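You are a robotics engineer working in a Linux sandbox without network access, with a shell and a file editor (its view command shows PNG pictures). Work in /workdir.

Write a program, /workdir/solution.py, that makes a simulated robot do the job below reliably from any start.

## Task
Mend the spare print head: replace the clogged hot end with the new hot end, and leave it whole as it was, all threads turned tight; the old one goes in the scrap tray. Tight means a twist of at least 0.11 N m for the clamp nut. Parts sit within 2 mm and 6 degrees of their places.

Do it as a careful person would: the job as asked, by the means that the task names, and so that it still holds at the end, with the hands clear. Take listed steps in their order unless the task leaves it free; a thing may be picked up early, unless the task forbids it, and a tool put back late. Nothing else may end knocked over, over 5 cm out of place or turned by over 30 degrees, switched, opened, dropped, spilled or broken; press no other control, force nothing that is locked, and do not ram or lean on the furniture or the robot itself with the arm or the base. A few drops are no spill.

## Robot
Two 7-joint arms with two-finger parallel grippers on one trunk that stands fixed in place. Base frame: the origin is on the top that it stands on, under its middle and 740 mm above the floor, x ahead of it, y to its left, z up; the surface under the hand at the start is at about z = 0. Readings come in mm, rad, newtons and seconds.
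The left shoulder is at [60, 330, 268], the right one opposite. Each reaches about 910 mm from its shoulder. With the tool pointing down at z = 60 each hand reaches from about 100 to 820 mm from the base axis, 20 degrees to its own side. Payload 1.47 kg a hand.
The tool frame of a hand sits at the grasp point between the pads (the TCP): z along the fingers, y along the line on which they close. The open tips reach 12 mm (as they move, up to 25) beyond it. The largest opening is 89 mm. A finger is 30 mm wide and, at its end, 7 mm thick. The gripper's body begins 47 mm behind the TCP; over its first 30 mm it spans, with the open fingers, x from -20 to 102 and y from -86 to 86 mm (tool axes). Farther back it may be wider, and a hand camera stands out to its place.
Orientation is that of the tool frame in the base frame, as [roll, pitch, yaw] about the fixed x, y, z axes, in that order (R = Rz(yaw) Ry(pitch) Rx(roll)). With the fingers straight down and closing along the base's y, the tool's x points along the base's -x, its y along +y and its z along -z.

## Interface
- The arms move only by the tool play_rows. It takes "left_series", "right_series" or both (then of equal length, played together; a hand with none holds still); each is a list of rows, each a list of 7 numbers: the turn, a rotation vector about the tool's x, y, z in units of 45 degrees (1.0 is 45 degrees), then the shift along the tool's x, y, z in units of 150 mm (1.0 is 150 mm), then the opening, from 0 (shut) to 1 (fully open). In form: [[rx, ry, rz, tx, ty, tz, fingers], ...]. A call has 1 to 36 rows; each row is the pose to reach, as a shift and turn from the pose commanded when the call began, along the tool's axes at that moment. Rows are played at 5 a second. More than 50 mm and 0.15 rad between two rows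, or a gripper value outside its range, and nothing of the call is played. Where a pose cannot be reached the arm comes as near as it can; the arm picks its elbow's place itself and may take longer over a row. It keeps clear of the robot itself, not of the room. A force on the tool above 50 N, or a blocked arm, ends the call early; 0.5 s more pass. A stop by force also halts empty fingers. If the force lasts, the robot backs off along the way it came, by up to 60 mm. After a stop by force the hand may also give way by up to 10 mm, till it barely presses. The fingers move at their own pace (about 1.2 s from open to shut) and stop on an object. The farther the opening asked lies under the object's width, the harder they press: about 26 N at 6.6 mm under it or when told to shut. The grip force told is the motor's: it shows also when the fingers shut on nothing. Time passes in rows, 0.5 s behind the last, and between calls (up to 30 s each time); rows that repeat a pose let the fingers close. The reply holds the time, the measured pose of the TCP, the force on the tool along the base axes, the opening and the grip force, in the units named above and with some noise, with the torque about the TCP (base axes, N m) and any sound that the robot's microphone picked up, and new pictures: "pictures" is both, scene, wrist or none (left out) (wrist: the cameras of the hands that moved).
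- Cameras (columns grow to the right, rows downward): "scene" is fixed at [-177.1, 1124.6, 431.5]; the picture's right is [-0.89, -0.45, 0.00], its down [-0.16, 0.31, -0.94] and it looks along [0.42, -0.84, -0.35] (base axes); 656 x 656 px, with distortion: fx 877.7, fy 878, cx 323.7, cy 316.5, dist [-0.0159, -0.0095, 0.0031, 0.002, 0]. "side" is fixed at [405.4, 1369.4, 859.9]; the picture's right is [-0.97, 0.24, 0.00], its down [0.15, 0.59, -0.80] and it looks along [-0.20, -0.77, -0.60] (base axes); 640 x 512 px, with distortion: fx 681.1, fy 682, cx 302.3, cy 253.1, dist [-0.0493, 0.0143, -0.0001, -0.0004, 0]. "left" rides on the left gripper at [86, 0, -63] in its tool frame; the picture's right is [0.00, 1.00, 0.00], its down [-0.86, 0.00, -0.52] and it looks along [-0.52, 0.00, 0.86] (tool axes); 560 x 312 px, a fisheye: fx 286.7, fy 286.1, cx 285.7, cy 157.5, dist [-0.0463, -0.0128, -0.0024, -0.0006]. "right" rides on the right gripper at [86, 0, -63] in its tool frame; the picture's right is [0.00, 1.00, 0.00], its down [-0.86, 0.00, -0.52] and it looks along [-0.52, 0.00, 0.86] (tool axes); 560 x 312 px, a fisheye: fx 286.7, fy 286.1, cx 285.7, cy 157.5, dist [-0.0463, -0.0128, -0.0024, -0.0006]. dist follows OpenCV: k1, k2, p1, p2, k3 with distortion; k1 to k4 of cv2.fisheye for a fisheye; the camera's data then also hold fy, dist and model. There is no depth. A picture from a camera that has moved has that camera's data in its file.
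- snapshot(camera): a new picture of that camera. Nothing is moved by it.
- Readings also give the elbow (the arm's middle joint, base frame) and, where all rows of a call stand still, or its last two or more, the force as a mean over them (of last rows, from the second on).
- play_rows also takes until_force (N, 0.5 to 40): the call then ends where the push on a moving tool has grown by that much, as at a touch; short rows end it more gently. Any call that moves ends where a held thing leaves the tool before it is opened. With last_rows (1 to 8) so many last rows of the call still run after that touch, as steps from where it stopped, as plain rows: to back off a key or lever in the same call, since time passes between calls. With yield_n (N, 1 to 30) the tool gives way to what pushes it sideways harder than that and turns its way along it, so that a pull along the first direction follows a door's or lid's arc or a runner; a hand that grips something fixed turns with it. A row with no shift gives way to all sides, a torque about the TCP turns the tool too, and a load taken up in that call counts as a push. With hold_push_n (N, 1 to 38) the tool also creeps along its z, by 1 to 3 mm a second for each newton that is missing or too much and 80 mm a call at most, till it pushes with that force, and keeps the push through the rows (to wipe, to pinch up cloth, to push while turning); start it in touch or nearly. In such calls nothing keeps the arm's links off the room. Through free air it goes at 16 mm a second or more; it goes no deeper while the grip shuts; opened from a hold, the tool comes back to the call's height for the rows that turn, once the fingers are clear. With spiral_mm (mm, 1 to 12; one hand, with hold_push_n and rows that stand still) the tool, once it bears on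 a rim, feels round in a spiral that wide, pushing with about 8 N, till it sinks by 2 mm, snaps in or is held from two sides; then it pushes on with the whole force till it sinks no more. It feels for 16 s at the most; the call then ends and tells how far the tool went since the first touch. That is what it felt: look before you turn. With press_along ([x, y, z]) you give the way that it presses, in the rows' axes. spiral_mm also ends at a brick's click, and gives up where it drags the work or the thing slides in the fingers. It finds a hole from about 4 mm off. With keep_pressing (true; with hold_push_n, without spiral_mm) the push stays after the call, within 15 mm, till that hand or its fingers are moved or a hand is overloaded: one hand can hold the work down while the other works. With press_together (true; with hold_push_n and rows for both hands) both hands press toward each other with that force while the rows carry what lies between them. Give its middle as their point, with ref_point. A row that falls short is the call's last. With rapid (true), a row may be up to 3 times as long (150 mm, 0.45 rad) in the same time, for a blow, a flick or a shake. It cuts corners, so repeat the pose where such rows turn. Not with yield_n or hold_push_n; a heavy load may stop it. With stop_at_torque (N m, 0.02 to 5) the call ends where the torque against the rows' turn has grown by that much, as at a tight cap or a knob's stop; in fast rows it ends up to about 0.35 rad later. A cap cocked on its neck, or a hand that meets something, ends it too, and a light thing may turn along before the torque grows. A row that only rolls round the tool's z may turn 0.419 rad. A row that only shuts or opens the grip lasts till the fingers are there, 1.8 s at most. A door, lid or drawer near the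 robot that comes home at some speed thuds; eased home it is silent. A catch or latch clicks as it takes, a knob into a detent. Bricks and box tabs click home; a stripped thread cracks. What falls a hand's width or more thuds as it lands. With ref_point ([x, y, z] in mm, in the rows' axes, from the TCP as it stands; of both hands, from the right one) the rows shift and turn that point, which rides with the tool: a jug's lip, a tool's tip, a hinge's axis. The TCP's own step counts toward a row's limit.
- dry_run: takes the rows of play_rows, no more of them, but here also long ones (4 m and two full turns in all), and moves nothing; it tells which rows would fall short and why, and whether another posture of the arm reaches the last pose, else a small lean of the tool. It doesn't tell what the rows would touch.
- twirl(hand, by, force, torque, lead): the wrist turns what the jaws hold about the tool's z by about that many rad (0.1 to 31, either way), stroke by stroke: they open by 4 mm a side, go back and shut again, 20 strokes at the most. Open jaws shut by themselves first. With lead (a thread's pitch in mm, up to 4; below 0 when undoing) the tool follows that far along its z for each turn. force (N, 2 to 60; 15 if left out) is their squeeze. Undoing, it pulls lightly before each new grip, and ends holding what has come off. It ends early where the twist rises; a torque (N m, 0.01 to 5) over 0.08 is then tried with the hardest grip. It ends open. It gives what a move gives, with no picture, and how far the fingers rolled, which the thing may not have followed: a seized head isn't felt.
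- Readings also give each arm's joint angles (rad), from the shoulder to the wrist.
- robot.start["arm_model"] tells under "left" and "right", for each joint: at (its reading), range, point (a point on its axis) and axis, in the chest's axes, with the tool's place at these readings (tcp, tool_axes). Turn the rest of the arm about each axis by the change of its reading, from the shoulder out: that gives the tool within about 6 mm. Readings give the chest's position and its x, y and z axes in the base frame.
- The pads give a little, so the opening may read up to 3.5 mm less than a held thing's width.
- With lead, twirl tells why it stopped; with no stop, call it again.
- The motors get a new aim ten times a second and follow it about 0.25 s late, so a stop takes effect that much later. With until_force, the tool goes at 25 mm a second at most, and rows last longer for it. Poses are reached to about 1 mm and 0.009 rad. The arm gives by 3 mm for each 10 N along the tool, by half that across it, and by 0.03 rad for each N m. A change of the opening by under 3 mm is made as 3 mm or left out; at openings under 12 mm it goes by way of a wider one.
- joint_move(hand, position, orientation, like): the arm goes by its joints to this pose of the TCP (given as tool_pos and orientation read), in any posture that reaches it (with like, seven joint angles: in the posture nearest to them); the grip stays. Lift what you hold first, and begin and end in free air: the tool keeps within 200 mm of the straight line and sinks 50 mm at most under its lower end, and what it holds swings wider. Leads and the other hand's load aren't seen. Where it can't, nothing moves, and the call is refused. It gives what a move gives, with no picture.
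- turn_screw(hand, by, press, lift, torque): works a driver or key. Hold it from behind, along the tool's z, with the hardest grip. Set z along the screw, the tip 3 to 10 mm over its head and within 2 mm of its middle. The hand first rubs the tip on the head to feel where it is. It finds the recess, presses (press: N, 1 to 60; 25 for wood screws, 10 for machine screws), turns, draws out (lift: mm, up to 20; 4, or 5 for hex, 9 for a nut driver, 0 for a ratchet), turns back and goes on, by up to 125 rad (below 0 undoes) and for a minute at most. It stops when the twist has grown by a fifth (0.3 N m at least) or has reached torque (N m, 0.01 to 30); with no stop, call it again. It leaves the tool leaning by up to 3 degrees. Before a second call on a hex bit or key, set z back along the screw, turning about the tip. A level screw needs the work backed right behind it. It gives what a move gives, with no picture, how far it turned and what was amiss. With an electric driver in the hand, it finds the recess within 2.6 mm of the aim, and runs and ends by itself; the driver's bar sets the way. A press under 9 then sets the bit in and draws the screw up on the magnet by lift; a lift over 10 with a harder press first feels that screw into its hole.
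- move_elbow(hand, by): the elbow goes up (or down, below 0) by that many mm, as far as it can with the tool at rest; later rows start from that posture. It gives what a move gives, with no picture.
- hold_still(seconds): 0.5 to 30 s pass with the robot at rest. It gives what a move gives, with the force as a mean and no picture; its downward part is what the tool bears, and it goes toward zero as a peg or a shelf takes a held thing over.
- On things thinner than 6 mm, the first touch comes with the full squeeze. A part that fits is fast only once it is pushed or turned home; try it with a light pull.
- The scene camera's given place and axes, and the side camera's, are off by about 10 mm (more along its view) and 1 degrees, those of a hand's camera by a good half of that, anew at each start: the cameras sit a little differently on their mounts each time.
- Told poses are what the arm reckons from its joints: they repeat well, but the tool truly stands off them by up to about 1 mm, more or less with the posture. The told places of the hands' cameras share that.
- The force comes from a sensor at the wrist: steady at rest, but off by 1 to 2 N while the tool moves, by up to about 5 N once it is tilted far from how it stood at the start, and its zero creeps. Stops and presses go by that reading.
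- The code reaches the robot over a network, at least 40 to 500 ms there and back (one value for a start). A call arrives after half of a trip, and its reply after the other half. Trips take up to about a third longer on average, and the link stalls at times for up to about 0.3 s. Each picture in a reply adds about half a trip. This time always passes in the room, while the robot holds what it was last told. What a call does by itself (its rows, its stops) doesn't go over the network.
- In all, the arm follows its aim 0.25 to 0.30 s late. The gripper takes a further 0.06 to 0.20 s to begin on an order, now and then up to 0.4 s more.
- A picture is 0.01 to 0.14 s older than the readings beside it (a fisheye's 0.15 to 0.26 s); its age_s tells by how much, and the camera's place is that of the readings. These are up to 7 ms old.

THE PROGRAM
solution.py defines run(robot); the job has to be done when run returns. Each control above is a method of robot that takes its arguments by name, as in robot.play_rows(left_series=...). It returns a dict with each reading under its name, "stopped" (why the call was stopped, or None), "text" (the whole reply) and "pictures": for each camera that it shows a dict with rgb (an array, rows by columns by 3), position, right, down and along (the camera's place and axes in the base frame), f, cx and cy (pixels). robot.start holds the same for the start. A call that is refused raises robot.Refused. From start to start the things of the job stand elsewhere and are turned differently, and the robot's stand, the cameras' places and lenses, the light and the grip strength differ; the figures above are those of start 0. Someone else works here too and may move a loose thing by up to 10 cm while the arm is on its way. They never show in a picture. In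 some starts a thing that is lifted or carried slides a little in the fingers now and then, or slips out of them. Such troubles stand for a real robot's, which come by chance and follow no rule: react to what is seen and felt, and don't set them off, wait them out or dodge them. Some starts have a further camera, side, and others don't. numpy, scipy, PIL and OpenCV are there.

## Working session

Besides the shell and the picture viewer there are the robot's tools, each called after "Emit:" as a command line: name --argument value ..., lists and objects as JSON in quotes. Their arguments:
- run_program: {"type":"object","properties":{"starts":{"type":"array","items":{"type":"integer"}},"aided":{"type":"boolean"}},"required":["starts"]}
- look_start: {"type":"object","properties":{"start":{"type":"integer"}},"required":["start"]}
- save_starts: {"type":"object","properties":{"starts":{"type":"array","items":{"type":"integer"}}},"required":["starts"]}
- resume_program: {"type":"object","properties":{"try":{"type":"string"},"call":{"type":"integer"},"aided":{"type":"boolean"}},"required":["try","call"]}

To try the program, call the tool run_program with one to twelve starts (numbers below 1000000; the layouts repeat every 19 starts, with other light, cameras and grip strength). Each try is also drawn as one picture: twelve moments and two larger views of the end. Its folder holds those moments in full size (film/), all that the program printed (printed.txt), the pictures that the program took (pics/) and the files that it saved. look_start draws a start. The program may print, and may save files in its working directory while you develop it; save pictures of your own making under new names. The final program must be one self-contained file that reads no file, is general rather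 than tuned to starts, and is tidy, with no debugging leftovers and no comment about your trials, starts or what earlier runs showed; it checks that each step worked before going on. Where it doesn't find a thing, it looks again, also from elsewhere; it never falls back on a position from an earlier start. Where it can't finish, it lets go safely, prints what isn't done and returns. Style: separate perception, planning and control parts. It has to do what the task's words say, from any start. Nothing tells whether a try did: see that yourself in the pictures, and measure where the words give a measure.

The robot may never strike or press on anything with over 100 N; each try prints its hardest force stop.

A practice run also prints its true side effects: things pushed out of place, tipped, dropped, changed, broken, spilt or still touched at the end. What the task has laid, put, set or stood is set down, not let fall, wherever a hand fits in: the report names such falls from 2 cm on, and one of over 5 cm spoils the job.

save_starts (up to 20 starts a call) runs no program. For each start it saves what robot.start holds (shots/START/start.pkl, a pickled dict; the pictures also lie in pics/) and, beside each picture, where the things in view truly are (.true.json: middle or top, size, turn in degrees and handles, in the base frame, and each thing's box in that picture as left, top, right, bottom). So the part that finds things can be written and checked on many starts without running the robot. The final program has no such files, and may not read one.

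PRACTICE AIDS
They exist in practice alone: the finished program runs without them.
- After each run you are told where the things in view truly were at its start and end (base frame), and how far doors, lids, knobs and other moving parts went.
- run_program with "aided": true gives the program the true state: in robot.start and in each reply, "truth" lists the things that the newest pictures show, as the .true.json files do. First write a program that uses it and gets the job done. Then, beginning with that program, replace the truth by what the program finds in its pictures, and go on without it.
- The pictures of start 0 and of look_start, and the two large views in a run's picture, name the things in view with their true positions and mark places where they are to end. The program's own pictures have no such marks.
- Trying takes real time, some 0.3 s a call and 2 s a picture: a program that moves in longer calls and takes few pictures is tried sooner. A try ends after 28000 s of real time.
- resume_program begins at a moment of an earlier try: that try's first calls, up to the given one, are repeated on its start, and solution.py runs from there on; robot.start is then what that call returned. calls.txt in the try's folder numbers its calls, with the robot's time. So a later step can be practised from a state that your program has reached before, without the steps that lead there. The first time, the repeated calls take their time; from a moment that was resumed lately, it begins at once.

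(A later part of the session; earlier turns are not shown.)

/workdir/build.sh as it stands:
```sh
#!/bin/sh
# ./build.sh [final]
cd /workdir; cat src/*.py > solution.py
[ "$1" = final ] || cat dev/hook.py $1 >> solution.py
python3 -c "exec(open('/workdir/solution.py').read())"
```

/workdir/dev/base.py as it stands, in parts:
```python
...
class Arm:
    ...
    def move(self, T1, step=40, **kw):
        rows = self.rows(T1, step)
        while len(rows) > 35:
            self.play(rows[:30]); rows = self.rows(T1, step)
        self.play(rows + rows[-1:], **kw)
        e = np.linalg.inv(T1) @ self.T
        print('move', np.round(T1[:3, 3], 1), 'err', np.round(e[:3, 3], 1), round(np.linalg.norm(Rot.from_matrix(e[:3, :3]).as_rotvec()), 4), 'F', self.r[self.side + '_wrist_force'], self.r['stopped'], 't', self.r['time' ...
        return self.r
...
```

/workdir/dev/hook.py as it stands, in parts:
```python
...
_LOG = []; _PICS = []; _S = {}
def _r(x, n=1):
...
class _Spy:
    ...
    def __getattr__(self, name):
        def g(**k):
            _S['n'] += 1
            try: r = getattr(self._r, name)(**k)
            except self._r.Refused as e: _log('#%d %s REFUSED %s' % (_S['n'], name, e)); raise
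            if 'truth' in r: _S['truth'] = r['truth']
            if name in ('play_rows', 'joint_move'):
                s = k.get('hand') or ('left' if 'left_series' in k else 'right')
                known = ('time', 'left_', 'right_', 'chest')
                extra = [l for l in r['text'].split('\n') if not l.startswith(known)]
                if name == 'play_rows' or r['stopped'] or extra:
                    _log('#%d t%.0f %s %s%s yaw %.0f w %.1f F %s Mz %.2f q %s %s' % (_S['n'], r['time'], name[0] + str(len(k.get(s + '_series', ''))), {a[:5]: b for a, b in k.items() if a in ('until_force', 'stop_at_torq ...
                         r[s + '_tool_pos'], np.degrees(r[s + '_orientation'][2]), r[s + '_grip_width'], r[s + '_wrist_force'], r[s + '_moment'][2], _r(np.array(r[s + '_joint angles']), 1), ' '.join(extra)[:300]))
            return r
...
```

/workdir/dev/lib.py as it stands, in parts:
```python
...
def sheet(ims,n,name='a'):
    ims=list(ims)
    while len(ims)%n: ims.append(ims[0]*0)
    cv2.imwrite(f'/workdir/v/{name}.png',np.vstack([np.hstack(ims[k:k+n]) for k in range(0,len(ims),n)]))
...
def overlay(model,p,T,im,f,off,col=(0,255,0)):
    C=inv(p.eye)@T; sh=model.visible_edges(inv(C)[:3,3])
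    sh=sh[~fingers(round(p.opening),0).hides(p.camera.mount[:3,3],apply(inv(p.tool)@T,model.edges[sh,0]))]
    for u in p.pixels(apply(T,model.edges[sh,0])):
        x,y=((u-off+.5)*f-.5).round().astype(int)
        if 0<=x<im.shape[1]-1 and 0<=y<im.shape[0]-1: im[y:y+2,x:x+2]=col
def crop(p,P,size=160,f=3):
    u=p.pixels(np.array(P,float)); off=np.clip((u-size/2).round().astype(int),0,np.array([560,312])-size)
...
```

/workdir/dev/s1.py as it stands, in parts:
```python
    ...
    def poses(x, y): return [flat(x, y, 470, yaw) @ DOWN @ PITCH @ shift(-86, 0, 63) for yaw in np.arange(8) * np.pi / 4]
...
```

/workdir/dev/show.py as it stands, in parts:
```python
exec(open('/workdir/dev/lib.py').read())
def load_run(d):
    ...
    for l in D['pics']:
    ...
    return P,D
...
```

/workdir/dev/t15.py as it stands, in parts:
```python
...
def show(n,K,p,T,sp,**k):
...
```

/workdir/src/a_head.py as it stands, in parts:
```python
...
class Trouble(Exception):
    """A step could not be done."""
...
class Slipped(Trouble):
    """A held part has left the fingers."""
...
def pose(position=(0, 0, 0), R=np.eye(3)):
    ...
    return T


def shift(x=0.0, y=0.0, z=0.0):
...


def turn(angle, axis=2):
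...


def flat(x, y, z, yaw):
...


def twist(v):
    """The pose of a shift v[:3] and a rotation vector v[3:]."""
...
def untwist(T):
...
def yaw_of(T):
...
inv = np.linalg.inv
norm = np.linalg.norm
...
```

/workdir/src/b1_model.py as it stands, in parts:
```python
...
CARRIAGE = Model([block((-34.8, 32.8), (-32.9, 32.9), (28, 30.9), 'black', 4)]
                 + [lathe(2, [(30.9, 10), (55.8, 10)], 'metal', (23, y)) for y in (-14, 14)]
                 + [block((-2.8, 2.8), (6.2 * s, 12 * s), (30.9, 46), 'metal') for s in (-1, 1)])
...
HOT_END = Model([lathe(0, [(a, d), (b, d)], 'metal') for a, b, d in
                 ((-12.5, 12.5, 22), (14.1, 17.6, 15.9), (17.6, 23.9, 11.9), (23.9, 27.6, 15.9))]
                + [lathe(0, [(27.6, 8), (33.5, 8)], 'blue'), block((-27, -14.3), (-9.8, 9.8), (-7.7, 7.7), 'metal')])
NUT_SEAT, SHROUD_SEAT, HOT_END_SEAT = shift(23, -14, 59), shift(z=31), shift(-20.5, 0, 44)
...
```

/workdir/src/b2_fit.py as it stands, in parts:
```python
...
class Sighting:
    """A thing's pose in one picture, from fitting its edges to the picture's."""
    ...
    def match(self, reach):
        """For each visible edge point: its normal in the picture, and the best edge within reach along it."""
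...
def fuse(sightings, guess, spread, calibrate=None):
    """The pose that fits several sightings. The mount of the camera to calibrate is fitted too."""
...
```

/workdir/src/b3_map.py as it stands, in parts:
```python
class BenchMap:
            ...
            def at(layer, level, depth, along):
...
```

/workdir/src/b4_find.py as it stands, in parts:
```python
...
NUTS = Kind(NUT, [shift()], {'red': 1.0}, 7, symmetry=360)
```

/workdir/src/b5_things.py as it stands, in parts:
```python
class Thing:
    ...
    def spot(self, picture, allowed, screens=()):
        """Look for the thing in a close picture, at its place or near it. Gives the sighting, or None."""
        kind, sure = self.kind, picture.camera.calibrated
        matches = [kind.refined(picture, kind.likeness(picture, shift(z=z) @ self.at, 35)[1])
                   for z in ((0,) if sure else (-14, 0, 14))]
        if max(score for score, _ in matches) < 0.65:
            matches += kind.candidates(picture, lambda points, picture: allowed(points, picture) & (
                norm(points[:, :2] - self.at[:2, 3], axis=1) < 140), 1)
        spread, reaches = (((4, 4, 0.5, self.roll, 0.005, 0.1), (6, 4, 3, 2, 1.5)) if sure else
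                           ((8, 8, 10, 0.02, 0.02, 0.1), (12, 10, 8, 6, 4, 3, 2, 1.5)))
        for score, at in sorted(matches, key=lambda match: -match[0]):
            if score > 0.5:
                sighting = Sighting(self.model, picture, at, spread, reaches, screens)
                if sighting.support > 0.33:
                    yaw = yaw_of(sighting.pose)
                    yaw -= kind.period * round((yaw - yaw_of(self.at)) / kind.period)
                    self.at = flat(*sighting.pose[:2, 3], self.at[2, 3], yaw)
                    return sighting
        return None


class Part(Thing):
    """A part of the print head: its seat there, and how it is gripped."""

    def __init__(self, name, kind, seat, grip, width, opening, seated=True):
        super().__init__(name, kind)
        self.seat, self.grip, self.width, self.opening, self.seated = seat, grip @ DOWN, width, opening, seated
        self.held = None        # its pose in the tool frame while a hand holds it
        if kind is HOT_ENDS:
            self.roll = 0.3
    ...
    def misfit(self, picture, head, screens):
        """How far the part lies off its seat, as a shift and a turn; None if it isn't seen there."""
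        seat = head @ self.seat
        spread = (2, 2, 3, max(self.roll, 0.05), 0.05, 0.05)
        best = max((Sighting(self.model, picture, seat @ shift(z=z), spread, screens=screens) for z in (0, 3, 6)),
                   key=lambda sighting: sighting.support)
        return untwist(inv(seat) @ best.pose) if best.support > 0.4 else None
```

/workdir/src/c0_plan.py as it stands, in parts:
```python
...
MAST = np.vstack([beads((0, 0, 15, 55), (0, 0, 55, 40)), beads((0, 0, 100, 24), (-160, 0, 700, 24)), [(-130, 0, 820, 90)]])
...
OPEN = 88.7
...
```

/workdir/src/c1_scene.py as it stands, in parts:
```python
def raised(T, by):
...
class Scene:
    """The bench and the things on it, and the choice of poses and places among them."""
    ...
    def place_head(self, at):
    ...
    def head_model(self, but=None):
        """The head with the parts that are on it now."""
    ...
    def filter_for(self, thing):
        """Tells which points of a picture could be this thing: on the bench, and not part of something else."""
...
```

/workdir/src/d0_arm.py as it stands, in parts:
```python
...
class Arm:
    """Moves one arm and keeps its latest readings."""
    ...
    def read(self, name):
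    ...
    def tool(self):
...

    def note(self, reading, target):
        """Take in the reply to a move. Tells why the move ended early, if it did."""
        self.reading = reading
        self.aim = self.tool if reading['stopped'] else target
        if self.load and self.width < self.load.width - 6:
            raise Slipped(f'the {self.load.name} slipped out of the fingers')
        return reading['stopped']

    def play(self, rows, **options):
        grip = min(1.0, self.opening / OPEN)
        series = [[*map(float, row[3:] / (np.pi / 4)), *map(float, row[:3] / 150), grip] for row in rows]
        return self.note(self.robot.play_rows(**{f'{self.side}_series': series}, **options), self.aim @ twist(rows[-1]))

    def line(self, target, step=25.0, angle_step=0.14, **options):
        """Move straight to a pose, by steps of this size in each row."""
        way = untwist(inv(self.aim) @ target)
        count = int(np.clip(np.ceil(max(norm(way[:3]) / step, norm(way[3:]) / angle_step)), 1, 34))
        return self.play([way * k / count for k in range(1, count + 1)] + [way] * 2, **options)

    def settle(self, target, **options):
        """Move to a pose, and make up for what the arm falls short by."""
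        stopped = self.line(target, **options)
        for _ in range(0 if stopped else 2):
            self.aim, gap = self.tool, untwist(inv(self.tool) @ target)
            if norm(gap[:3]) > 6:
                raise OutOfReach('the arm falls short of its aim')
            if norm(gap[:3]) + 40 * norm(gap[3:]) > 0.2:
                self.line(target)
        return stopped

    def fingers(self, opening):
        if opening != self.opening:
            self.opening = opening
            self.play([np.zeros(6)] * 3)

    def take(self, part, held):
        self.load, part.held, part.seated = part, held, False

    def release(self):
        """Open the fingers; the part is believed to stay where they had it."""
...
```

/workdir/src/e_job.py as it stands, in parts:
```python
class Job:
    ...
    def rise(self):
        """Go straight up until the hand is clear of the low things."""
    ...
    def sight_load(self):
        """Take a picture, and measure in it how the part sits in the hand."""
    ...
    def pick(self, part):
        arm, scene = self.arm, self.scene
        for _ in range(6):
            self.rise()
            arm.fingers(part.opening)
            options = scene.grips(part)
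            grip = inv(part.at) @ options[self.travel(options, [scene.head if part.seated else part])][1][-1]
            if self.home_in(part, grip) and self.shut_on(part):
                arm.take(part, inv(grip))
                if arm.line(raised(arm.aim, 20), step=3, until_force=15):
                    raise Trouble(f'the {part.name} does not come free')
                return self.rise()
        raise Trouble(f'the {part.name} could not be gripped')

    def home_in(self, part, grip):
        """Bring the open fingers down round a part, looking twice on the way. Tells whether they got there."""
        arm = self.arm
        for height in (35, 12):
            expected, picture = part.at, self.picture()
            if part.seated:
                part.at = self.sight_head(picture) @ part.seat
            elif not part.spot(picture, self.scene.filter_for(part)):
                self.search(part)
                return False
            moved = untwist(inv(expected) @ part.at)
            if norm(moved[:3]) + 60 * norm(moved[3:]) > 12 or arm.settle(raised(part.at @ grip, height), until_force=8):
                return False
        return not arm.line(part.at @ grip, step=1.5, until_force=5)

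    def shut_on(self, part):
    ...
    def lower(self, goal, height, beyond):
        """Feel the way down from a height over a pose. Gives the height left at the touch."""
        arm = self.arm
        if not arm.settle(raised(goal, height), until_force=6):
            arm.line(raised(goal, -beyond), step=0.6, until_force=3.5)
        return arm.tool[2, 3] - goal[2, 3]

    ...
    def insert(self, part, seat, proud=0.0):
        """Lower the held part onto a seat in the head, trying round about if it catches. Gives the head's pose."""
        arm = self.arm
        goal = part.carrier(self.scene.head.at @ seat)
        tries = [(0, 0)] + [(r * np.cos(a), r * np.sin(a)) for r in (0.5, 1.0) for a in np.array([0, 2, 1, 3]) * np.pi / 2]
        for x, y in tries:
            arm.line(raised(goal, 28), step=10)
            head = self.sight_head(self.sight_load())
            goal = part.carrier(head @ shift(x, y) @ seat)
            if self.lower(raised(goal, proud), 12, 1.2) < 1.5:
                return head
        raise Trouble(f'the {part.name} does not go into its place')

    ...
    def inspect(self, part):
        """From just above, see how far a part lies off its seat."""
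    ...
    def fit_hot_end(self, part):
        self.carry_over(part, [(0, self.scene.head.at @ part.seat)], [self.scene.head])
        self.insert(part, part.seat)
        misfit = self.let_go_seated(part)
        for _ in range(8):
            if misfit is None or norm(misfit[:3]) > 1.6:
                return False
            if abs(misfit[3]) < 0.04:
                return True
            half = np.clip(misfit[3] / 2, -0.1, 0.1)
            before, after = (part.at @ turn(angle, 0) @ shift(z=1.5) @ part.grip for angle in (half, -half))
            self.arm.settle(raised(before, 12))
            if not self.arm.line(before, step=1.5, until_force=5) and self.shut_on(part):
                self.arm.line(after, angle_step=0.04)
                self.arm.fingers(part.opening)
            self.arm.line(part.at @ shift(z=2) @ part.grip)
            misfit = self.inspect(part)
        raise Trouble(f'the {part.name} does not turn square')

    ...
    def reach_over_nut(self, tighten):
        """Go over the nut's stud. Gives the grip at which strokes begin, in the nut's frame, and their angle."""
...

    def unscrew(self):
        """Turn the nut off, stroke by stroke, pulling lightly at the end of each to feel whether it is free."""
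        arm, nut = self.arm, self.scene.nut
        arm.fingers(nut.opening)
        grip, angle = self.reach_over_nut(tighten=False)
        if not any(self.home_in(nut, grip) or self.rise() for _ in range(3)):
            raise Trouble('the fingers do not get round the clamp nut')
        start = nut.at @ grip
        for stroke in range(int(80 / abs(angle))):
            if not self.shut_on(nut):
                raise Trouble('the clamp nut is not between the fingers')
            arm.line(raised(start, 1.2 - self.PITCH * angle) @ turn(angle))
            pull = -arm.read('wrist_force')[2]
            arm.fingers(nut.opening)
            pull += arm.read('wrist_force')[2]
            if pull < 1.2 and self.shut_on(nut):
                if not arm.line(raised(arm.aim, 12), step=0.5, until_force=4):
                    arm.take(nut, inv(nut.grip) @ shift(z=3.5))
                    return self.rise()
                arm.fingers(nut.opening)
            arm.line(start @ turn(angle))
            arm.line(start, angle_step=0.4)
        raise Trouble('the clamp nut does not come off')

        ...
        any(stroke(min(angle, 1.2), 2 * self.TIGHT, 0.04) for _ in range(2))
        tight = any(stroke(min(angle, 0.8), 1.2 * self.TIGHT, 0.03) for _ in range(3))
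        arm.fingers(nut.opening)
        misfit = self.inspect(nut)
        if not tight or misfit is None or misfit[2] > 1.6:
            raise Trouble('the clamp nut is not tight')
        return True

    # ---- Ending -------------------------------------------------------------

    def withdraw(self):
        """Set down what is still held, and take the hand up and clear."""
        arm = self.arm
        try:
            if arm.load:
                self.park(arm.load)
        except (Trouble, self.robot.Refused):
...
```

```bash
cd /workdir && python3 - <<'E'
import re
p='src/d0_arm.py'; s=open(p).read()
a=s.index("    def note(self"); b=s.index("    def take(self")
s=s[:a]+'''    def note(self, reading, target):
        """Take in the reply to a move. Tells why the move ended early, if it did."""
        self.reading = reading
        gap = untwist(inv(target) @ self.tool)
        early = reading['stopped'] or ('out of reach' if 'out of reach' in reading['text'] else None)
        self.aim = self.tool if early or norm(gap[:3]) > 6 or norm(gap[3:]) > 0.05 else target
        if self.load and self.width < self.load.width - 6:
            raise Slipped(f'the {self.load.name} slipped out of the fingers')
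        return early

    def play(self, poses, **options):
        """Go through these poses, one in each row."""
        grip = min(1.0, self.opening / OPEN)
        rows = [untwist(inv(self.aim) @ T) for T in poses]
        series = [[*map(float, row[3:] / (np.pi / 4)), *map(float, row[:3] / 150), grip] for row in rows]
        return self.note(self.robot.play_rows(**{f'{self.side}_series': series}, **options), poses[-1])

    def line(self, target, step=25.0, angle_step=0.14, **options):
        """Move straight to a pose, by steps of this size in each row."""
        start, way = self.aim, untwist(inv(self.aim) @ target)
        count = int(np.clip(np.ceil(max(norm(way[:3]) / step, norm(way[3:]) / angle_step)), 1, 34))
        early = self.play([start @ twist(way * k / count) for k in range(1, count + 1)] + [target], **options)
        if early and 'until_force' in options and norm(way[:3]) > 1:
            # After a touch the commanded pose lies on the line, as far along as the tool got.
            self.aim = start @ twist(way * ((inv(start) @ self.tool)[:3, 3] @ way[:3] / (way[:3] @ way[:3])))
        return early

    def roll(self, target):
        """Get onto the axis of a pose that is near, and roll round it quickly to that pose."""
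        angle = untwist(inv(target) @ self.aim)[5]
        return self.play([target @ turn(a) for a in np.linspace(angle, 0, int(abs(angle) / 0.4) + 2)] + [target])

    def fingers(self, opening):
        if opening != self.opening:
            self.opening = opening
            self.play([self.aim] * 2)

'''+s[b:]
open(p,'w').write(s)

p='src/e_job.py'; s=open(p).read()
s=s.replace("arm.settle(raised(part.at @ grip, height), until_force=8)","arm.line(raised(part.at @ grip, height), until_force=8)")
s=s.replace("arm.take(part, inv(grip))","arm.take(part, inv(part.grip if part is scene.nut else grip))")
s=s.replace("if not arm.settle(raised(goal, height), until_force=6):","if not arm.line(raised(goal, height), until_force=6):")
s=s.replace("12, 1.2) < 1.5:","12, 1.5) < 2.5:")
s=s.replace("self.arm.settle(raised(before, 12))","self.arm.line(raised(before, 12))")
a=s.index("    def unscrew(self"); b=s.index("    # ---- Ending")
s=s[:a]+'''    def regrip_nut(self, start):
        """Let go of the nut, roll back to where strokes begin and grip it again. Gives the force with open fingers."""
        self.arm.fingers(self.scene.nut.opening)
        self.arm.roll(start)
        force = self.arm.read('wrist_force')
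        if not self.shut_on(self.scene.nut):
            raise Slipped('the clamp nut is not between the fingers')
        return force

    def unscrew(self):
        """Turn the nut off, stroke by stroke, with a light pull that lifts it once it is free."""
        arm, nut = self.arm, self.scene.nut
        arm.fingers(nut.opening)
        grip, angle = self.reach_over_nut(tighten=False)
        if not any(self.home_in(nut, grip) or self.rise() for _ in range(3)):
            raise Trouble('the fingers do not get round the clamp nut')
        start = nut.at @ grip
        for _ in range(int(80 / abs(angle))):
            unloaded = self.regrip_nut(start)
            arm.line(raised(start, 2.5) @ turn(angle))
            pull = (unloaded - arm.read('wrist_force'))[2]
            if pull < 2 and not arm.line(raised(arm.aim, 12), step=1, until_force=7):
                arm.take(nut, inv(nut.grip) @ shift(z=3))
                return self.rise()
        raise Trouble('the clamp nut does not come off')

    def fit_nut(self, nut):
        arm = self.arm
        grip, angle = self.reach_over_nut(tighten=True)
        self.sight_load()
        stud = self.insert(nut, NUT_SEAT @ grip @ inv(nut.grip), proud=5) @ NUT_SEAT
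        start = stud @ grip
        arm.line(stud @ turn(-angle) @ inv(stud) @ raised(arm.aim, -1), angle_step=0.1, stop_at_torque=0.1)
        engaged = arm.line(raised(arm.aim, 3), step=0.5, until_force=3)
        arm.line(raised(arm.aim, -1 if engaged else -3))
        arm.release()
        nut.seated = True

        def stroke(by, torque, speed):
            """Tells whether the twist rose to this torque."""
            self.regrip_nut(start)
            arm.line(raised(start, -0.2 - self.PITCH * by) @ turn(by), angle_step=speed, stop_at_torque=torque)
            return 'torque' in (arm.reading['stopped'] or '')

        tight, firm_tries = False, 0
        for _ in range(int(60 / angle)):
            if stroke(angle, 0.07, 0.14):
                stroke(min(angle, 1.2), 1.7 * self.TIGHT, 0.04)
                tight, firm_tries = stroke(min(angle, 0.6), 1.2 * self.TIGHT, 0.03), firm_tries + 1
            if tight or firm_tries == 5:
                break
        arm.fingers(nut.opening)
        misfit = self.inspect(nut)
        down = misfit is not None and misfit[2] < 2
        if down and not tight:
            raise Trouble('the clamp nut cannot be felt to be tight')
        return down

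'''+s[b:]
open(p,'w').write(s)

p='src/b5_things.py'; s=open(p).read()
old=s[s.index("        for score, at in sorted(matches"):s.index("class Part")]
new='''        guesses = [at for score, at in sorted(matches, key=lambda match: -match[0]) if score > 0.5]
        if guesses and norm((guesses[0] - self.at)[:3, 3]) < 15:
            guesses.append(self.at)
        best = max((Sighting(self.model, picture, at, spread, reaches, screens) for at in guesses),
                   key=lambda sighting: sighting.support, default=None)
        if best is None or best.support < 0.33:
            return None
        yaw = yaw_of(best.pose)
        self.at = flat(*best.pose[:2, 3], self.at[2, 3], yaw - kind.period * round((yaw - yaw_of(self.at)) / kind.period))
        return best


'''
s=s.replace(old,new)
s=s.replace("        spread = (2, 2, 3, max(self.roll, 0.05), 0.05, 0.05)\n","        play = 0.2 if self.kind is NUTS else 2\n        spread = (play, play, 3, max(self.roll, 0.05), 0.05, 0.05)\n")
open(p,'w').write(s)

p='dev/hook.py'; s=open(p).read()
s=s.replace("extra = [l for l in r['text'].split('\\n') if not l.startswith(known)]","extra = [l.replace('the force on the tool changed by as much as was asked', 'force').split('; the commanded')[0] for l in r['text'].split('\\n') if not l.startswith(known) and 'joints allow' not in l]")
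s+='''
_note = Arm.note
def _note2(self, reading, target):
    try: return _note(self, reading, target)
    finally:
        if _LOG and _LOG[-1].lstrip().startswith('#%d ' % _S['n']) and 'hold' not in _LOG[-1]:
            _LOG[-1] += ' err %s' % _r((self.tool - target)[:3, 3])
Arm.note = _note2
'''
open(p,'w').write(s)
E
./build.sh; python3 - <<'E'
exec(open('/workdir/dev/show.py').read().split("if __name__")[0])
P,D=load_run('016')
sc=Scene(MAST); p=P[42]; head=p.l['at']['print head']; sc.place_head(head)
for k in (42,):
    p=P[k]; s=Sighting(sc.head_model(),p,head,(2,2,1,.003,.003,.02)); h=fuse([s],head,(0.7, 0.7, 0.4, 0.001, 0.001, 0.004))
    print(sc.nut.misfit(p,h,[(sc.head_model(sc.nut),h)]))
sc.leaflets=[]; sc.outline=np.array([[0,0,-1.]])
for k in (28,29):
    p=P[k]; sc.new.at=p.l['at']['new hot end']; print(sc.new.at[:3,3]); s=sc.new.spot(p,sc.filter_for(sc.new)); print(sc.new.at[:3,3],s.support,[t for t in p.l['truth'] if 'new' in t['name']])
E
```

```text
[ 0.02  0.02  4.01 -0.02  0.03 -0.  ]
[116.89 197.04  10.91]
[116.81 197.14  10.91] 0.6273455023765564 [{'name': 'new hot end', 'centre': [117.0, 197.0, 11.0], 'size': [22.0, 67.0, 22.0], 'yaw': 85.0, 'tilt': 0, 'foot_top_z': [0.0, 22.0]}]
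[117.87 197.03  10.91]
[116.58 197.    10.91] 0.5770705342292786 [{'name': 'new hot end', 'centre': [117.0, 197.0, 11.0], 'size': [22.0, 67.0, 22.0], 'yaw': 85.0, 'tilt': 0, 'foot_top_z': [0.0, 22.0]}]
```

Emit:
run_program --starts '[0,7,5]' --aided true

```text
start 0: the program ran to its end; ended at 883 s after 412 calls; force stops 0; side effects: none; picture: runs/017_start0/film.png
truly, at the start (base frame, mm): new hot end middle [319.0, 323.0, 11.0], turned 154.0 degrees; fan shroud middle [228.0, 370.0, 50.0], turned -90.0 degrees; clamp nut middle [253.0, 356.0, 70.0], turned -90.0 degrees; clogged hot end middle [209.0, 370.0, 44.0], turned -90.0 degrees; scrap top [230.0, 570.0, 4.0], turned -87.0 degrees; ball bearing middle [290.0, -14.0, 16.0], turned -90.0 degrees; ball bearing middle [289.0, -48.0, 15.0], turned 0.0 degrees; ball bearing middle [289.0, -88.0, 15.0], turned 0.0 degrees; ball bearing middle [289.0, -128.0, 15.0], turned 0.0 degrees; leaflet middle [497.0, 333.0, 133.0], turned -93.0 degrees; leaflet middle [479.0, -280.0, 133.0], turned -90.0 degrees; axle pin middle [141.0, -30.0, 7.0], turned -170.0 degrees; axle pin middle [141.0, -90.0, 7.0], turned -175.0 degrees; scrap tray middle [230.0, 570.0, 13.0], turned -87.0 degrees
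truly, at the end (base frame, mm): new hot end middle [210.0, 370.0, 44.0], turned -89.0 degrees; fan shroud middle [228.0, 370.0, 50.0], turned -90.0 degrees; clamp nut middle [253.0, 356.0, 70.0], turned 4.0 degrees; clogged hot end middle [230.0, 570.0, 15.0], turned -177.0 degrees; scrap top [230.0, 570.0, 4.0], turned -87.0 degrees; leaflet middle [498.0, 333.0, 133.0], turned -93.0 degrees; scrap tray middle [230.0, 570.0, 13.0], turned -87.0 degrees; platter middle [260.0, -480.0, 11.0], turned -90.0 degrees; leaflet middle [479.0, -280.0, 133.0], turned -90.0 degrees
calls 412 pics 51 real 922 cpu 79

start 7: the program ran to its end; ended at 418 s after 215 calls; force stops 0; side effects: none; picture: runs/017_start7/film.png
truly, at the start (base frame, mm): new hot end middle [40.0, 95.0, 11.0], turned 95.0 degrees; fan shroud middle [122.0, 80.0, 50.0], turned 90.0 degrees; clamp nut middle [97.0, 94.0, 70.0], turned 90.0 degrees; clogged hot end middle [141.0, 80.0, 44.0], turned 90.0 degrees; scrap top [120.0, -120.0, 4.0], turned 93.0 degrees; axle pin middle [209.0, 480.0, 7.0], turned 10.0 degrees; axle pin middle [209.0, 540.0, 7.0], turned 5.0 degrees; axle pin middle [209.0, 600.0, 7.0], turned 0.0 degrees
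truly, at the end (base frame, mm): new hot end middle [40.0, 95.0, 11.0], turned 95.0 degrees; fan shroud middle [209.0, 190.0, 19.0], turned 90.0 degrees; clamp nut middle [221.0, 110.0, 11.0], turned 155.0 degrees; clogged hot end middle [277.0, 31.0, 11.0], turned 0.0 degrees; scrap top [120.0, -120.0, 4.0], turned 93.0 degrees; leaflet middle [-159.0, 147.0, 133.0], turned 91.0 degrees; scrap tray middle [120.0, -120.0, 13.0], turned 93.0 degrees; ball bearing middle [60.0, 464.0, 16.0], turned 90.0 degrees; axle pin middle [209.0, 600.0, 7.0], turned 0.0 degrees; ball bearing middle [61.0, 498.0, 15.0], turned 180.0 degrees; turntable base middle [140.0, 730.0, 30.0], turned 90.0 degrees; axle pin middle [209.0, 540.0, 7.0], turned 5.0 degrees; axle pin middle [209.0, 480.0, 7.0], turned 10.0 degrees
Stopped: no clear way for the arm. Not done: put the clogged hot end in the scrap tray; put in the new hot end; put on the fan shroud; put on the clamp nut and tighten it.
calls 215 pics 27 real 440 cpu 58

start 5: the program ran to its end; ended at 577 s after 311 calls; force stops 0; side effects: none; picture: runs/017_start5/film.png
truly, at the start (base frame, mm): new hot end middle [133.0, 208.0, 11.0], turned -176.0 degrees; fan shroud middle [228.0, 270.0, 50.0], turned -90.0 degrees; clamp nut middle [253.0, 256.0, 70.0], turned -90.0 degrees; clogged hot end middle [209.0, 270.0, 44.0], turned -90.0 degrees; scrap top [230.0, 470.0, 4.0], turned -87.0 degrees; leaflet middle [494.0, 332.0, 133.0], turned -94.0 degrees; scrap tray middle [230.0, 470.0, 13.0], turned -87.0 degrees; ball bearing middle [290.0, -114.0, 16.0], turned -90.0 degrees; ball bearing middle [289.0, -148.0, 15.0], turned 0.0 degrees; ball bearing middle [289.0, -188.0, 15.0],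 turned 0.0 degrees; ball bearing middle [289.0, -228.0, 15.0], turned 0.0 degrees
truly, at the end (base frame, mm): new hot end middle [321.0, 350.0, 11.0], turned -45.0 degrees; fan shroud middle [309.0, 122.0, 19.0], turned -135.0 degrees; clamp nut middle [320.0, 230.0, 11.0], turned -66.0 degrees; clogged hot end middle [233.0, 469.0, 15.0], turned -178.0 degrees; scrap top [230.0, 470.0, 4.0], turned -87.0 degrees; leaflet middle [494.0, 332.0, 133.0], turned -94.0 degrees; scrap tray middle [230.0, 470.0, 13.0], turned -87.0 degrees; platter middle [260.0, -580.0, 11.0], turned -90.0 degrees; ball bearing middle [290.0, -114.0, 16.0], turned -90.0 degrees
Stopped: the new hot end does not go into its place. Not done: put in the new hot end; put on the fan shroud; put on the clamp nut and tighten it.
calls 311 pics 42 real 601 cpu 74
```

```bash
cd /workdir; cat > dev/lg.sh <<'E'
#!/bin/sh
# lg.sh RUNDIR [from] [to] : log without joint angles
sed -n "${2:-1},${3:-\$}p" /workdir/runs/$1/log.txt | sed 's/ q \[[^]]*\]//; s/ Mz [-0-9.]*//; s/(left hand)//; s/stopped in row/STOP/' | cut -c1-170
E
chmod +x dev/lg.sh; grep -n "shift_part" runs/017_start5/log.txt; dev/lg.sh 017_start5 | grep -v "^ *#" | sed -n '/shift_part new_end/,$p' | head -90
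```

```text
35:shift_part clamp_nut  -> None 
148:shift_part fan_shroud  -> None 
174:shift_part clogged_end  -> None 
200:shift_part new_end  !! Trouble('the new hot end does not go into its place')
shift_part new_end  !! Trouble('the new hot end does not go into its place')
 pick new_end -> None 
  travel [5] [new_end] -> 0
  home_in new_end (0.00 0.00 19.50 | 180.0 0.0 0.0) -> True 
   spot pic28  -> S (132.63 207.45 10.91 | 0.0 0.0 -85.4) sup 0.70
   spot pic29  -> S (132.90 207.31 10.91 | 0.0 0.0 -85.7) sup 0.73
  shut_on new_end -> True 
 fit_hot_end new_end !! Trouble('the new hot end does not go into its place')
  carry_over new_end [[0,(209.88 269.76 44.00 | 0.0 0.0 0.1)]] [print_head] -> [(209.88 269.76 44.00 | 0.0 0.0 0.1),pic30] 
   travel [[0,[(209.88 269.76 140.00 | -180.0 0.0 0.1),(209.88 269.76 63.50 | -180.0 0.0 0.1)]]] [print_head] -> 0
   measure_held pic30 -> True [-0.74, 0.02, -0.08, -0.24, 0.41, -0.28] sup 0.51
  insert new_end (-20.50 0.00 44.00 | 0.0 0.0 0.0) !! Trouble('the new hot end does not go into its place')
   measure_held pic31 -> True [-1.44, -0.05, -0.71, -0.19, 1.05, -0.1] sup 0.64
   sight_head pic31 -> (230.24 269.64 -0.08 | 0.0 -0.0 0.1) 
   lower (210.81 269.60 64.16 | -179.8 -1.1 0.2) 12 1.50 -> 5.74 
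   measure_held pic32 -> True [-1.41, -0.07, -0.65, -0.29, 0.92, -0.27] sup 0.58
   sight_head pic32 -> (230.09 269.40 -0.15 | -0.0 0.0 0.0) 
   lower (211.18 269.37 64.02 | -179.7 -0.9 0.3) 12 1.50 -> 5.78 
   measure_held pic33 -> True [-1.42, -0.07, -0.63, -0.19, 0.88, -0.27] sup 0.57
   sight_head pic33 -> (230.25 269.28 -0.12 | 0.0 -0.0 0.0) 
   lower (210.35 269.28 64.03 | -179.8 -0.9 0.3) 12 1.50 -> 5.77 
   measure_held pic34 -> True [-1.41, -0.01, -0.66, -0.5, 0.94, -0.04] sup 0.61
   sight_head pic34 -> (229.99 269.63 -0.15 | -0.0 -0.0 0.1) 
   lower (210.57 269.93 64.03 | -179.5 -0.9 0.1) 12 1.50 -> 5.77 
   measure_held pic35 -> True [-1.57, -0.03, -0.79, -0.82, 1.02, 0.21] sup 0.62
   sight_head pic35 -> (230.17 269.65 -0.10 | -0.0 0.0 0.0) 
   lower (210.88 268.88 64.21 | -179.2 -1.0 -0.2) 12 1.50 -> 6.19 
   measure_held pic36 -> True [-1.54, -0.13, -0.75, -1.28, 0.86, 0.25] sup 0.62
   sight_head pic36 -> (229.97 269.67 -0.30 | -0.0 -0.0 -0.0) 
   lower (211.71 269.34 63.96 | -178.7 -0.9 -0.3) 12 1.50 -> 6.84 
   measure_held pic37 -> True [-1.42, -0.06, -0.63, -0.81, 0.84, 0.14] sup 0.61
   sight_head pic37 -> (230.27 269.43 -0.10 | 0.0 -0.0 0.0) 
   lower (209.89 269.18 64.05 | -179.2 -0.8 -0.1) 12 1.50 -> 5.95 
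   measure_held pic38 -> True [-1.43, -0.09, -0.6, -0.5, 0.71, -0.08] sup 0.62
   sight_head pic38 -> (230.11 269.45 -0.25 | 0.0 -0.0 0.0) 
   lower (210.79 270.35 63.87 | -179.5 -0.7 0.1) 12 1.50 -> 5.93 
   measure_held pic39 -> True [-1.22, -0.06, -0.45, -0.06, 0.62, -0.34] sup 0.58
   sight_head pic39 -> (230.00 269.25 -0.19 | 0.0 -0.0 0.1) 
   lower (210.50 268.26 63.77 | -179.9 -0.6 0.4) 12 1.50 -> 6.63 
withdraw  -> None 
 park new_end -> True 
  carry_over new_end [240] -> [(320.00 350.00 10.91 | 0.0 0.0 45.0),pic40] 
   travel [240] [] -> 1
   measure_held pic40 -> True [-1.13, -0.09, -0.36, -0.41, 0.72, 0.23] sup 0.62
  set_down new_end (320.00 350.00 10.91 | 0.0 0.0 45.0) -> True 
   lower (320.66 350.58 30.77 | -179.6 -0.7 44.8) 5 2 -> -0.27 
  spot pic41  -> S (321.43 349.45 10.91 | 0.0 0.0 44.6) sup 0.67
 travel [36] -> 0
```

```bash
cd /workdir && dev/lg.sh 017_start7 | grep -v "^ *#" | grep -v -E "shut_on|regrip" | cut -c1-200 | head -80
```

```text
get_ready  -> None 
 survey  -> None [(-67.83 148.73 0.00 | 0.0 0.0 179.8)]
  travel [12] -> 9
  travel [12] -> 9
  travel [12] -> 10
  travel [12] !! OutOfReach('no clear posture for the arm')
  travel [12] !! OutOfReach('no clear posture for the arm')
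  travel [12] !! OutOfReach('no clear posture for the arm')
  travel [12] -> 3
  travel [12] -> 5
  travel [12] -> 3
  travel [12] -> 4
 unfitness  -> 7.36 
 unfitness  -> 6.71 
 travel [96] -> 58
 calibrate print_head -> (119.62 79.23 -0.00 | 0.0 -0.0 -180.0) (91.03 -5.57 -58.46 | -30.9 -0.1 89.8)
  travel [36] -> 11
  spot pic7  -> S (112.71 77.23 -0.00 | 0.0 0.0 179.4) sup 0.69
  travel [36] -> 1
  spot pic8  -> S (117.22 71.34 -0.00 | 0.0 0.0 179.8) sup 0.81
  travel [36] -> 4
  spot pic9  -> S (127.53 76.79 -0.00 | 0.0 0.0 180.0) sup 0.77
  travel [36] -> 7
  spot pic10  -> S (121.70 86.73 -0.00 | 0.0 0.0 179.5) sup 0.69
  travel [36] -> 21
  spot pic11  -> S (114.56 86.30 -0.00 | 0.0 0.0 179.7) sup 0.79
  travel [36] -> 6
  spot pic12  -> S (124.78 85.04 -0.00 | 0.0 0.0 179.8) sup 0.73
 confirm new_end [15] -> True 
  travel [36] -> 18
  spot pic13  -> S (39.45 94.64 10.91 | 0.0 0.0 -174.7) sup 0.70
 confirm scrap_tray [16] -> True 
  travel [36] -> 33
  spot pic14  -> S (119.84 -119.94 0.00 | 0.0 0.0 93.0) sup 0.97
shift_part clamp_nut  -> None 
 unscrew  -> None 
  reach_over_nut  -> [(-0.00 0.00 38.50 | -180.0 0.0 -140.0),-2.60] 
   travel [90] [print_head] -> 11
  home_in clamp_nut (-0.00 0.00 38.50 | -180.0 0.0 -140.0) -> True 
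   sight_head pic15 -> (119.67 79.73 0.37 | 0.0 -0.0 180.0) 
   sight_head pic16 -> (119.64 79.85 0.28 | 0.0 -0.0 180.0) 
 park clamp_nut -> True 
  carry_over clamp_nut [240] -> [(220.00 110.00 0.00 | 0.0 0.0 180.0),pic17] 
   travel [240] [] -> 12
   measure_held pic17 -> True [-0.03, -0.04, 4.09, 0.23, -2.25, -0.02] sup 0.58
  set_down clamp_nut (220.00 110.00 0.00 | 0.0 0.0 180.0) -> True 
   lower (218.62 109.82 34.38 | 179.8 2.2 -180.0) 5 2 -> 0.22 
  spot pic18  -> S (220.75 110.58 0.00 | 0.0 0.0 -180.0) sup 0.73
shift_part fan_shroud  -> None 
 pick fan_shroud -> None 
  travel [[0,[(133.62 79.23 140.00 | -180.0 -0.0 -180.0),(133.62 79.23 68.00 | -180.0 -0.0 -180.0)]]] [print_head] -> 0
  home_in fan_shroud (-14.00 0.00 37.00 | 180.0 0.0 0.0) -> True 
   sight_head pic19 -> (119.79 79.66 0.44 | 0.0 -0.0 180.0) 
   sight_head pic20 -> (119.70 79.61 0.44 | 0.0 -0.0 180.0) 
 park fan_shroud -> True 
  carry_over fan_shroud [240] -> [(206.00 190.00 0.00 | 0.0 0.0 180.0),pic21] 
   travel [240] [] -> 28
   measure_held pic21 -> True [0.44, -0.03, 0.12, -0.04, -0.45, -0.14] sup 0.71
  set_down fan_shroud (206.00 190.00 0.00 | 0.0 0.0 180.0) -> True 
   lower (220.15 190.02 36.99 | -180.0 0.5 -179.9) 5 2 -> 0.41 
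  spot pic22  -> S (206.53 189.76 0.00 | 0.0 0.0 -179.9) sup 0.87
shift_part clogged_end  !! OutOfReach('no clear way for the arm')
 pick clogged_end -> None 
  travel [[0,[(140.12 79.23 140.00 | -180.0 -0.0 -180.0),(140.12 79.23 63.50 | -180.0 -0.0 -180.0)]]] [print_head] -> 0
  home_in clogged_end (-0.00 0.00 19.50 | 180.0 0.0 0.0) -> True 
   sight_head pic23 -> (119.59 79.88 0.11 | 0.0 -0.0 180.0) 
   sight_head pic24 -> (119.67 79.73 -0.03 | 0.0 0.0 180.0) 
 scrap clogged_end !! OutOfReach('no clear way for the arm')
  carry_over clogged_end [36] [scrap_tray] !! OutOfReach('no clear way for the arm')
   travel [36] [scrap_tray] !! OutOfReach('no clear way for the arm')
withdraw  -> None 
 park clogged_end -> True 
  carry_over clogged_end [240] -> [(280.00 30.00 10.91 | 0.0 0.0 90.0),pic25] 
   travel [240] [] -> 10
   measure_held pic25 -> True [-0.93, 0.01, -0.77, 1.38, 1.24, -0.1] sup 0.66
  set_down clogged_end (280.00 30.00 10.91 | 0.0 0.0 90.0) -> True 
   lower (279.52 30.49 31.19 | 178.6 -1.2 90.1) 5 2 -> -0.49 
  spot pic26  -> S (276.47 30.76 10.91 | 0.0 0.0 90.1) sup 0.27
 travel [36] -> 5
```

```bash
cd /workdir && dev/lg.sh 017_start5 200 262; python3 - <<'E'
exec(open('/workdir/dev/show.py').read().split("if __name__")[0])
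P,D=load_run('017_start5')
ims=[]
for k in (29,31,37):
    p=P[k]; T=p.tool@p.l['held'] if p.l['held'] is not None else p.l['at']['new hot end']
    im,off=crop(p,T[:3,3]+(8,0,-5),200,3); 
    im2=im.copy(); overlay(HOT_END,p,T,im2,3,off)
    if k>29: overlay(CARRIAGE,p,p.l['at']['print head'],im2,3,off,(0,0,255))
    ims+=[im,im2]
    print(k,T[:3,3],[(t['name'],t['centre'],t['yaw']) for t in p.l['truth'] if 'new' in t['name']])
sheet([ims[i] for i in (0,2,4,1,3,5)],3)
E
```

```text
shift_part new_end  !! Trouble('the new hot end does not go into its place')
 pick new_end -> None 
  #234 t454 p4 [230.2, 468.7, 140.4] yaw -88 w 34.6 F [0.0, 0.7, -0.2]  err [0.8, -0.1, 0.4]
  travel [5] [new_end] -> 0
  home_in new_end (0.00 0.00 19.50 | 180.0 0.0 0.0) -> True 
   spot pic28  -> S (132.63 207.45 10.91 | 0.0 0.0 -85.4) sup 0.70
   #241 t465 p4 {'until': 8}[132.9, 207.2, 65.5] yaw -85 w 34.6 F [-0.3, 0.8, 0.3]  err [0.3, -0.3, 0.1]
   spot pic29  -> S (132.90 207.31 10.91 | 0.0 0.0 -85.7) sup 0.73
   #244 t468 p2 {'until': 8}[133.3, 207.0, 43.0] yaw -85 w 34.6 F [-0.2, 1.0, 0.1]  err [0.4, -0.3, 0.6]
   #245 t470 p10 {'until': 5}[133.3, 207.3, 30.3] yaw -85 w 34.6 F [-0.1, 0.6, 0.4]  err [0.4, -0.0, -0.1]
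  shut_on new_end -> True 
   #246 t472 p2 [133.3, 207.3, 30.3] yaw -85 w 22.1 F [-0.2, 0.8, 0.4]  err [0.4, -0.0, -0.1]
  #247 t474 p8 {'until': 15}[133.3, 207.4, 50.4] yaw -85 w 22.1 F [0.1, 0.8, -0.4]  err [0.4, 0.1, -0.0]
  #248 t476 p5 [133.4, 207.1, 140.8] yaw -85 w 22.1 F [-0.1, 1.0, -0.3]  err [0.5, -0.2, 0.8]
 fit_hot_end new_end !! Trouble('the new hot end does not go into its place')
  carry_over new_end [[0,(209.88 269.76 44.00 | 0.0 0.0 0.1)]] [print_head] -> [(209.88 269.76 44.00 | 0.0 0.0 0.1),pic30] 
   travel [[0,[(209.88 269.76 140.00 | -180.0 0.0 0.1),(209.88 269.76 63.50 | -180.0 0.0 0.1)]]] [print_head] -> 0
   measure_held pic30 -> True [-0.74, 0.02, -0.08, -0.24, 0.41, -0.28] sup 0.51
  insert new_end (-20.50 0.00 44.00 | 0.0 0.0 0.0) !! Trouble('the new hot end does not go into its place')
   #254 t483 p6 [210.2, 269.5, 91.7] yaw 1 w 22.1 F [0.1, 0.6, 0.0]  err [-0.3, -0.2, 0.1]
   measure_held pic31 -> True [-1.44, -0.05, -0.71, -0.19, 1.05, -0.1] sup 0.64
   sight_head pic31 -> (230.24 269.64 -0.08 | 0.0 -0.0 0.1) 
   lower (210.81 269.60 64.16 | -179.8 -1.1 0.2) 12 1.50 -> 5.74 
    #257 t486 p2 {'until': 6}[210.6, 269.2, 76.2] yaw 0 w 22.1 F [0.3, 0.9, 0.0]  err [-0.2, -0.4, 0.0]
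    #258 t489 p24 {'until': 3.5}[211.4, 269.6, 69.9] yaw 0 w 22.1 F [-0.1, 0.9, 0.8] STOP 14 : force err [0.6, -0.0, 7.2]
   #259 t491 p4 [211.1, 269.5, 92.1] yaw 0 w 22.1 F [-0.1, 0.8, -0.1]  err [0.3, -0.1, -0.1]
   measure_held pic32 -> True [-1.41, -0.07, -0.65, -0.29, 0.92, -0.27] sup 0.58
   sight_head pic32 -> (230.09 269.40 -0.15 | -0.0 0.0 0.0) 
   lower (211.18 269.37 64.02 | -179.7 -0.9 0.3) 12 1.50 -> 5.78 
    #262 t494 p2 {'until': 6}[211.2, 268.9, 76.1] yaw 0 w 22.1 F [0.0, 0.8, -0.1]  err [0.0, -0.5, 0.1]
    #263 t497 p24 {'until': 3.5}[211.8, 269.4, 69.8] yaw 0 w 22.1 F [-0.2, 1.1, 1.1] STOP 14 : force err [0.6, 0.0, 7.3]
   #264 t498 p4 [211.9, 269.4, 91.9] yaw 0 w 22.1 F [0.2, 1.1, -0.4]  err [0.7, 0.0, -0.1]
   measure_held pic33 -> True [-1.42, -0.07, -0.63, -0.19, 0.88, -0.27] sup 0.57
   sight_head pic33 -> (230.25 269.28 -0.12 | 0.0 -0.0 0.0) 
   lower (210.35 269.28 64.03 | -179.8 -0.9 0.3) 12 1.50 -> 5.77 
    #267 t501 p2 {'until': 6}[211.0, 269.2, 76.4] yaw 0 w 22.1 F [0.2, 0.7, 0.0]  err [0.6, -0.1, 0.4]
    #268 t505 p24 {'until': 3.5}[211.0, 269.6, 69.8] yaw 0 w 22.1 F [0.1, 0.5, 0.8] STOP 15 : force err [0.6, 0.3, 7.3]
   #269 t506 p4 [210.5, 268.9, 91.8] yaw 0 w 22.1 F [-0.1, 1.0, -0.4]  err [0.1, -0.4, -0.2]
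   measure_held pic34 -> True [-1.41, -0.01, -0.66, -0.5, 0.94, -0.04] sup 0.61
   sight_head pic34 -> (229.99 269.63 -0.15 | -0.0 -0.0 0.1) 
   lower (210.57 269.93 64.03 | -179.5 -0.9 0.1) 12 1.50 -> 5.77 
    #272 t509 p2 {'until': 6}[210.8, 269.7, 76.0] yaw 0 w 22.1 F [0.0, 0.7, -0.2]  err [0.2, -0.2, -0.0]
    #273 t512 p24 {'until': 3.5}[211.3, 269.2, 69.8] yaw 0 w 22.1 F [-0.2, 0.9, 0.3] STOP 14 : force err [0.7, -0.7, 7.3]
   #274 t514 p4 [211.1, 269.6, 92.1] yaw 0 w 22.1 F [0.1, 1.2, 0.2]  err [0.5, -0.3, 0.1]
   measure_held pic35 -> True [-1.57, -0.03, -0.79, -0.82, 1.02, 0.21] sup 0.62
   sight_head pic35 -> (230.17 269.65 -0.10 | -0.0 0.0 0.0) 
   lower (210.88 268.88 64.21 | -179.2 -1.0 -0.2) 12 1.50 -> 6.19 
    #277 t517 p2 {'until': 6}[211.0, 268.5, 76.5] yaw 0 w 22.1 F [0.2, 1.1, 0.1]  err [0.1, -0.4, 0.3]
    #278 t520 p24 {'until': 3.5}[211.5, 268.7, 70.4] yaw 0 w 22.1 F [0.0, 1.5, 0.7] STOP 12 : force err [0.6, -0.2, 7.7]
   #279 t521 p4 [211.3, 268.9, 93.1] yaw 0 w 22.1 F [-0.2, 0.5, -0.5]  err [0.4, 0.0, 0.9]
   measure_held pic36 -> True [-1.54, -0.13, -0.75, -1.28, 0.86, 0.25] sup 0.62
   sight_head pic36 -> (229.97 269.67 -0.30 | -0.0 -0.0 -0.0) 
   lower (211.71 269.34 63.96 | -178.7 -0.9 -0.3) 12 1.50 -> 6.84 
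    #282 t524 p2 {'until': 6}[212.2, 268.6, 76.4] yaw -1 w 22.1 F [-0.4, 0.8, -0.5]  err [0.5, -0.7, 0.4]
    #283 t527 p24 {'until': 3.5}[212.0, 268.8, 70.8] yaw -1 w 22.1 F [-0.3, 1.2, 0.2] STOP 11 : force err [0.3, -0.5, 8.3]
   #284 t528 p4 [212.3, 268.9, 92.6] yaw -1 w 22.1 F [-0.3, 0.8, -0.6]  err [0.6, -0.4, 0.6]
   measure_held pic37 -> True [-1.42, -0.06, -0.63, -0.81, 0.84, 0.14] sup 0.61
   sight_head pic37 -> (230.27 269.43 -0.10 | 0.0 -0.0 0.0) 
   lower (209.89 269.18 64.05 | -179.2 -0.8 -0.1) 12 1.50 -> 5.95 
    #287 t531 p2 {'until': 6}[210.6, 268.7, 77.0] yaw 0 w 22.1 F [0.0, 1.1, -0.2]  err [0.7, -0.5, 1.0]
    #288 t534 p24 {'until': 3.5}[210.5, 269.1, 70.0] yaw 0 w 22.1 F [0.0, 1.2, 0.4] STOP 13 : force err [0.6, -0.1, 7.5]
   #289 t536 p4 [210.2, 268.9, 92.3] yaw 0 w 22.1 F [0.0, 1.0, -0.5]  err [0.3, -0.3, 0.3]
   measure_held pic38 -> True [-1.43, -0.09, -0.6, -0.5, 0.71, -0.08] sup 0.62
29 [132.63 207.45  10.91] [('new hot end', [133.0, 208.0, 11.0], -176.0)]
31 [209.77 269.59  72.22] [('new hot end', [210.0, 270.0, 72.0], -89.0)]
37 [210.98 269.1   72.23] [('new hot end', [212.0, 270.0, 73.0], -90.0)]
```

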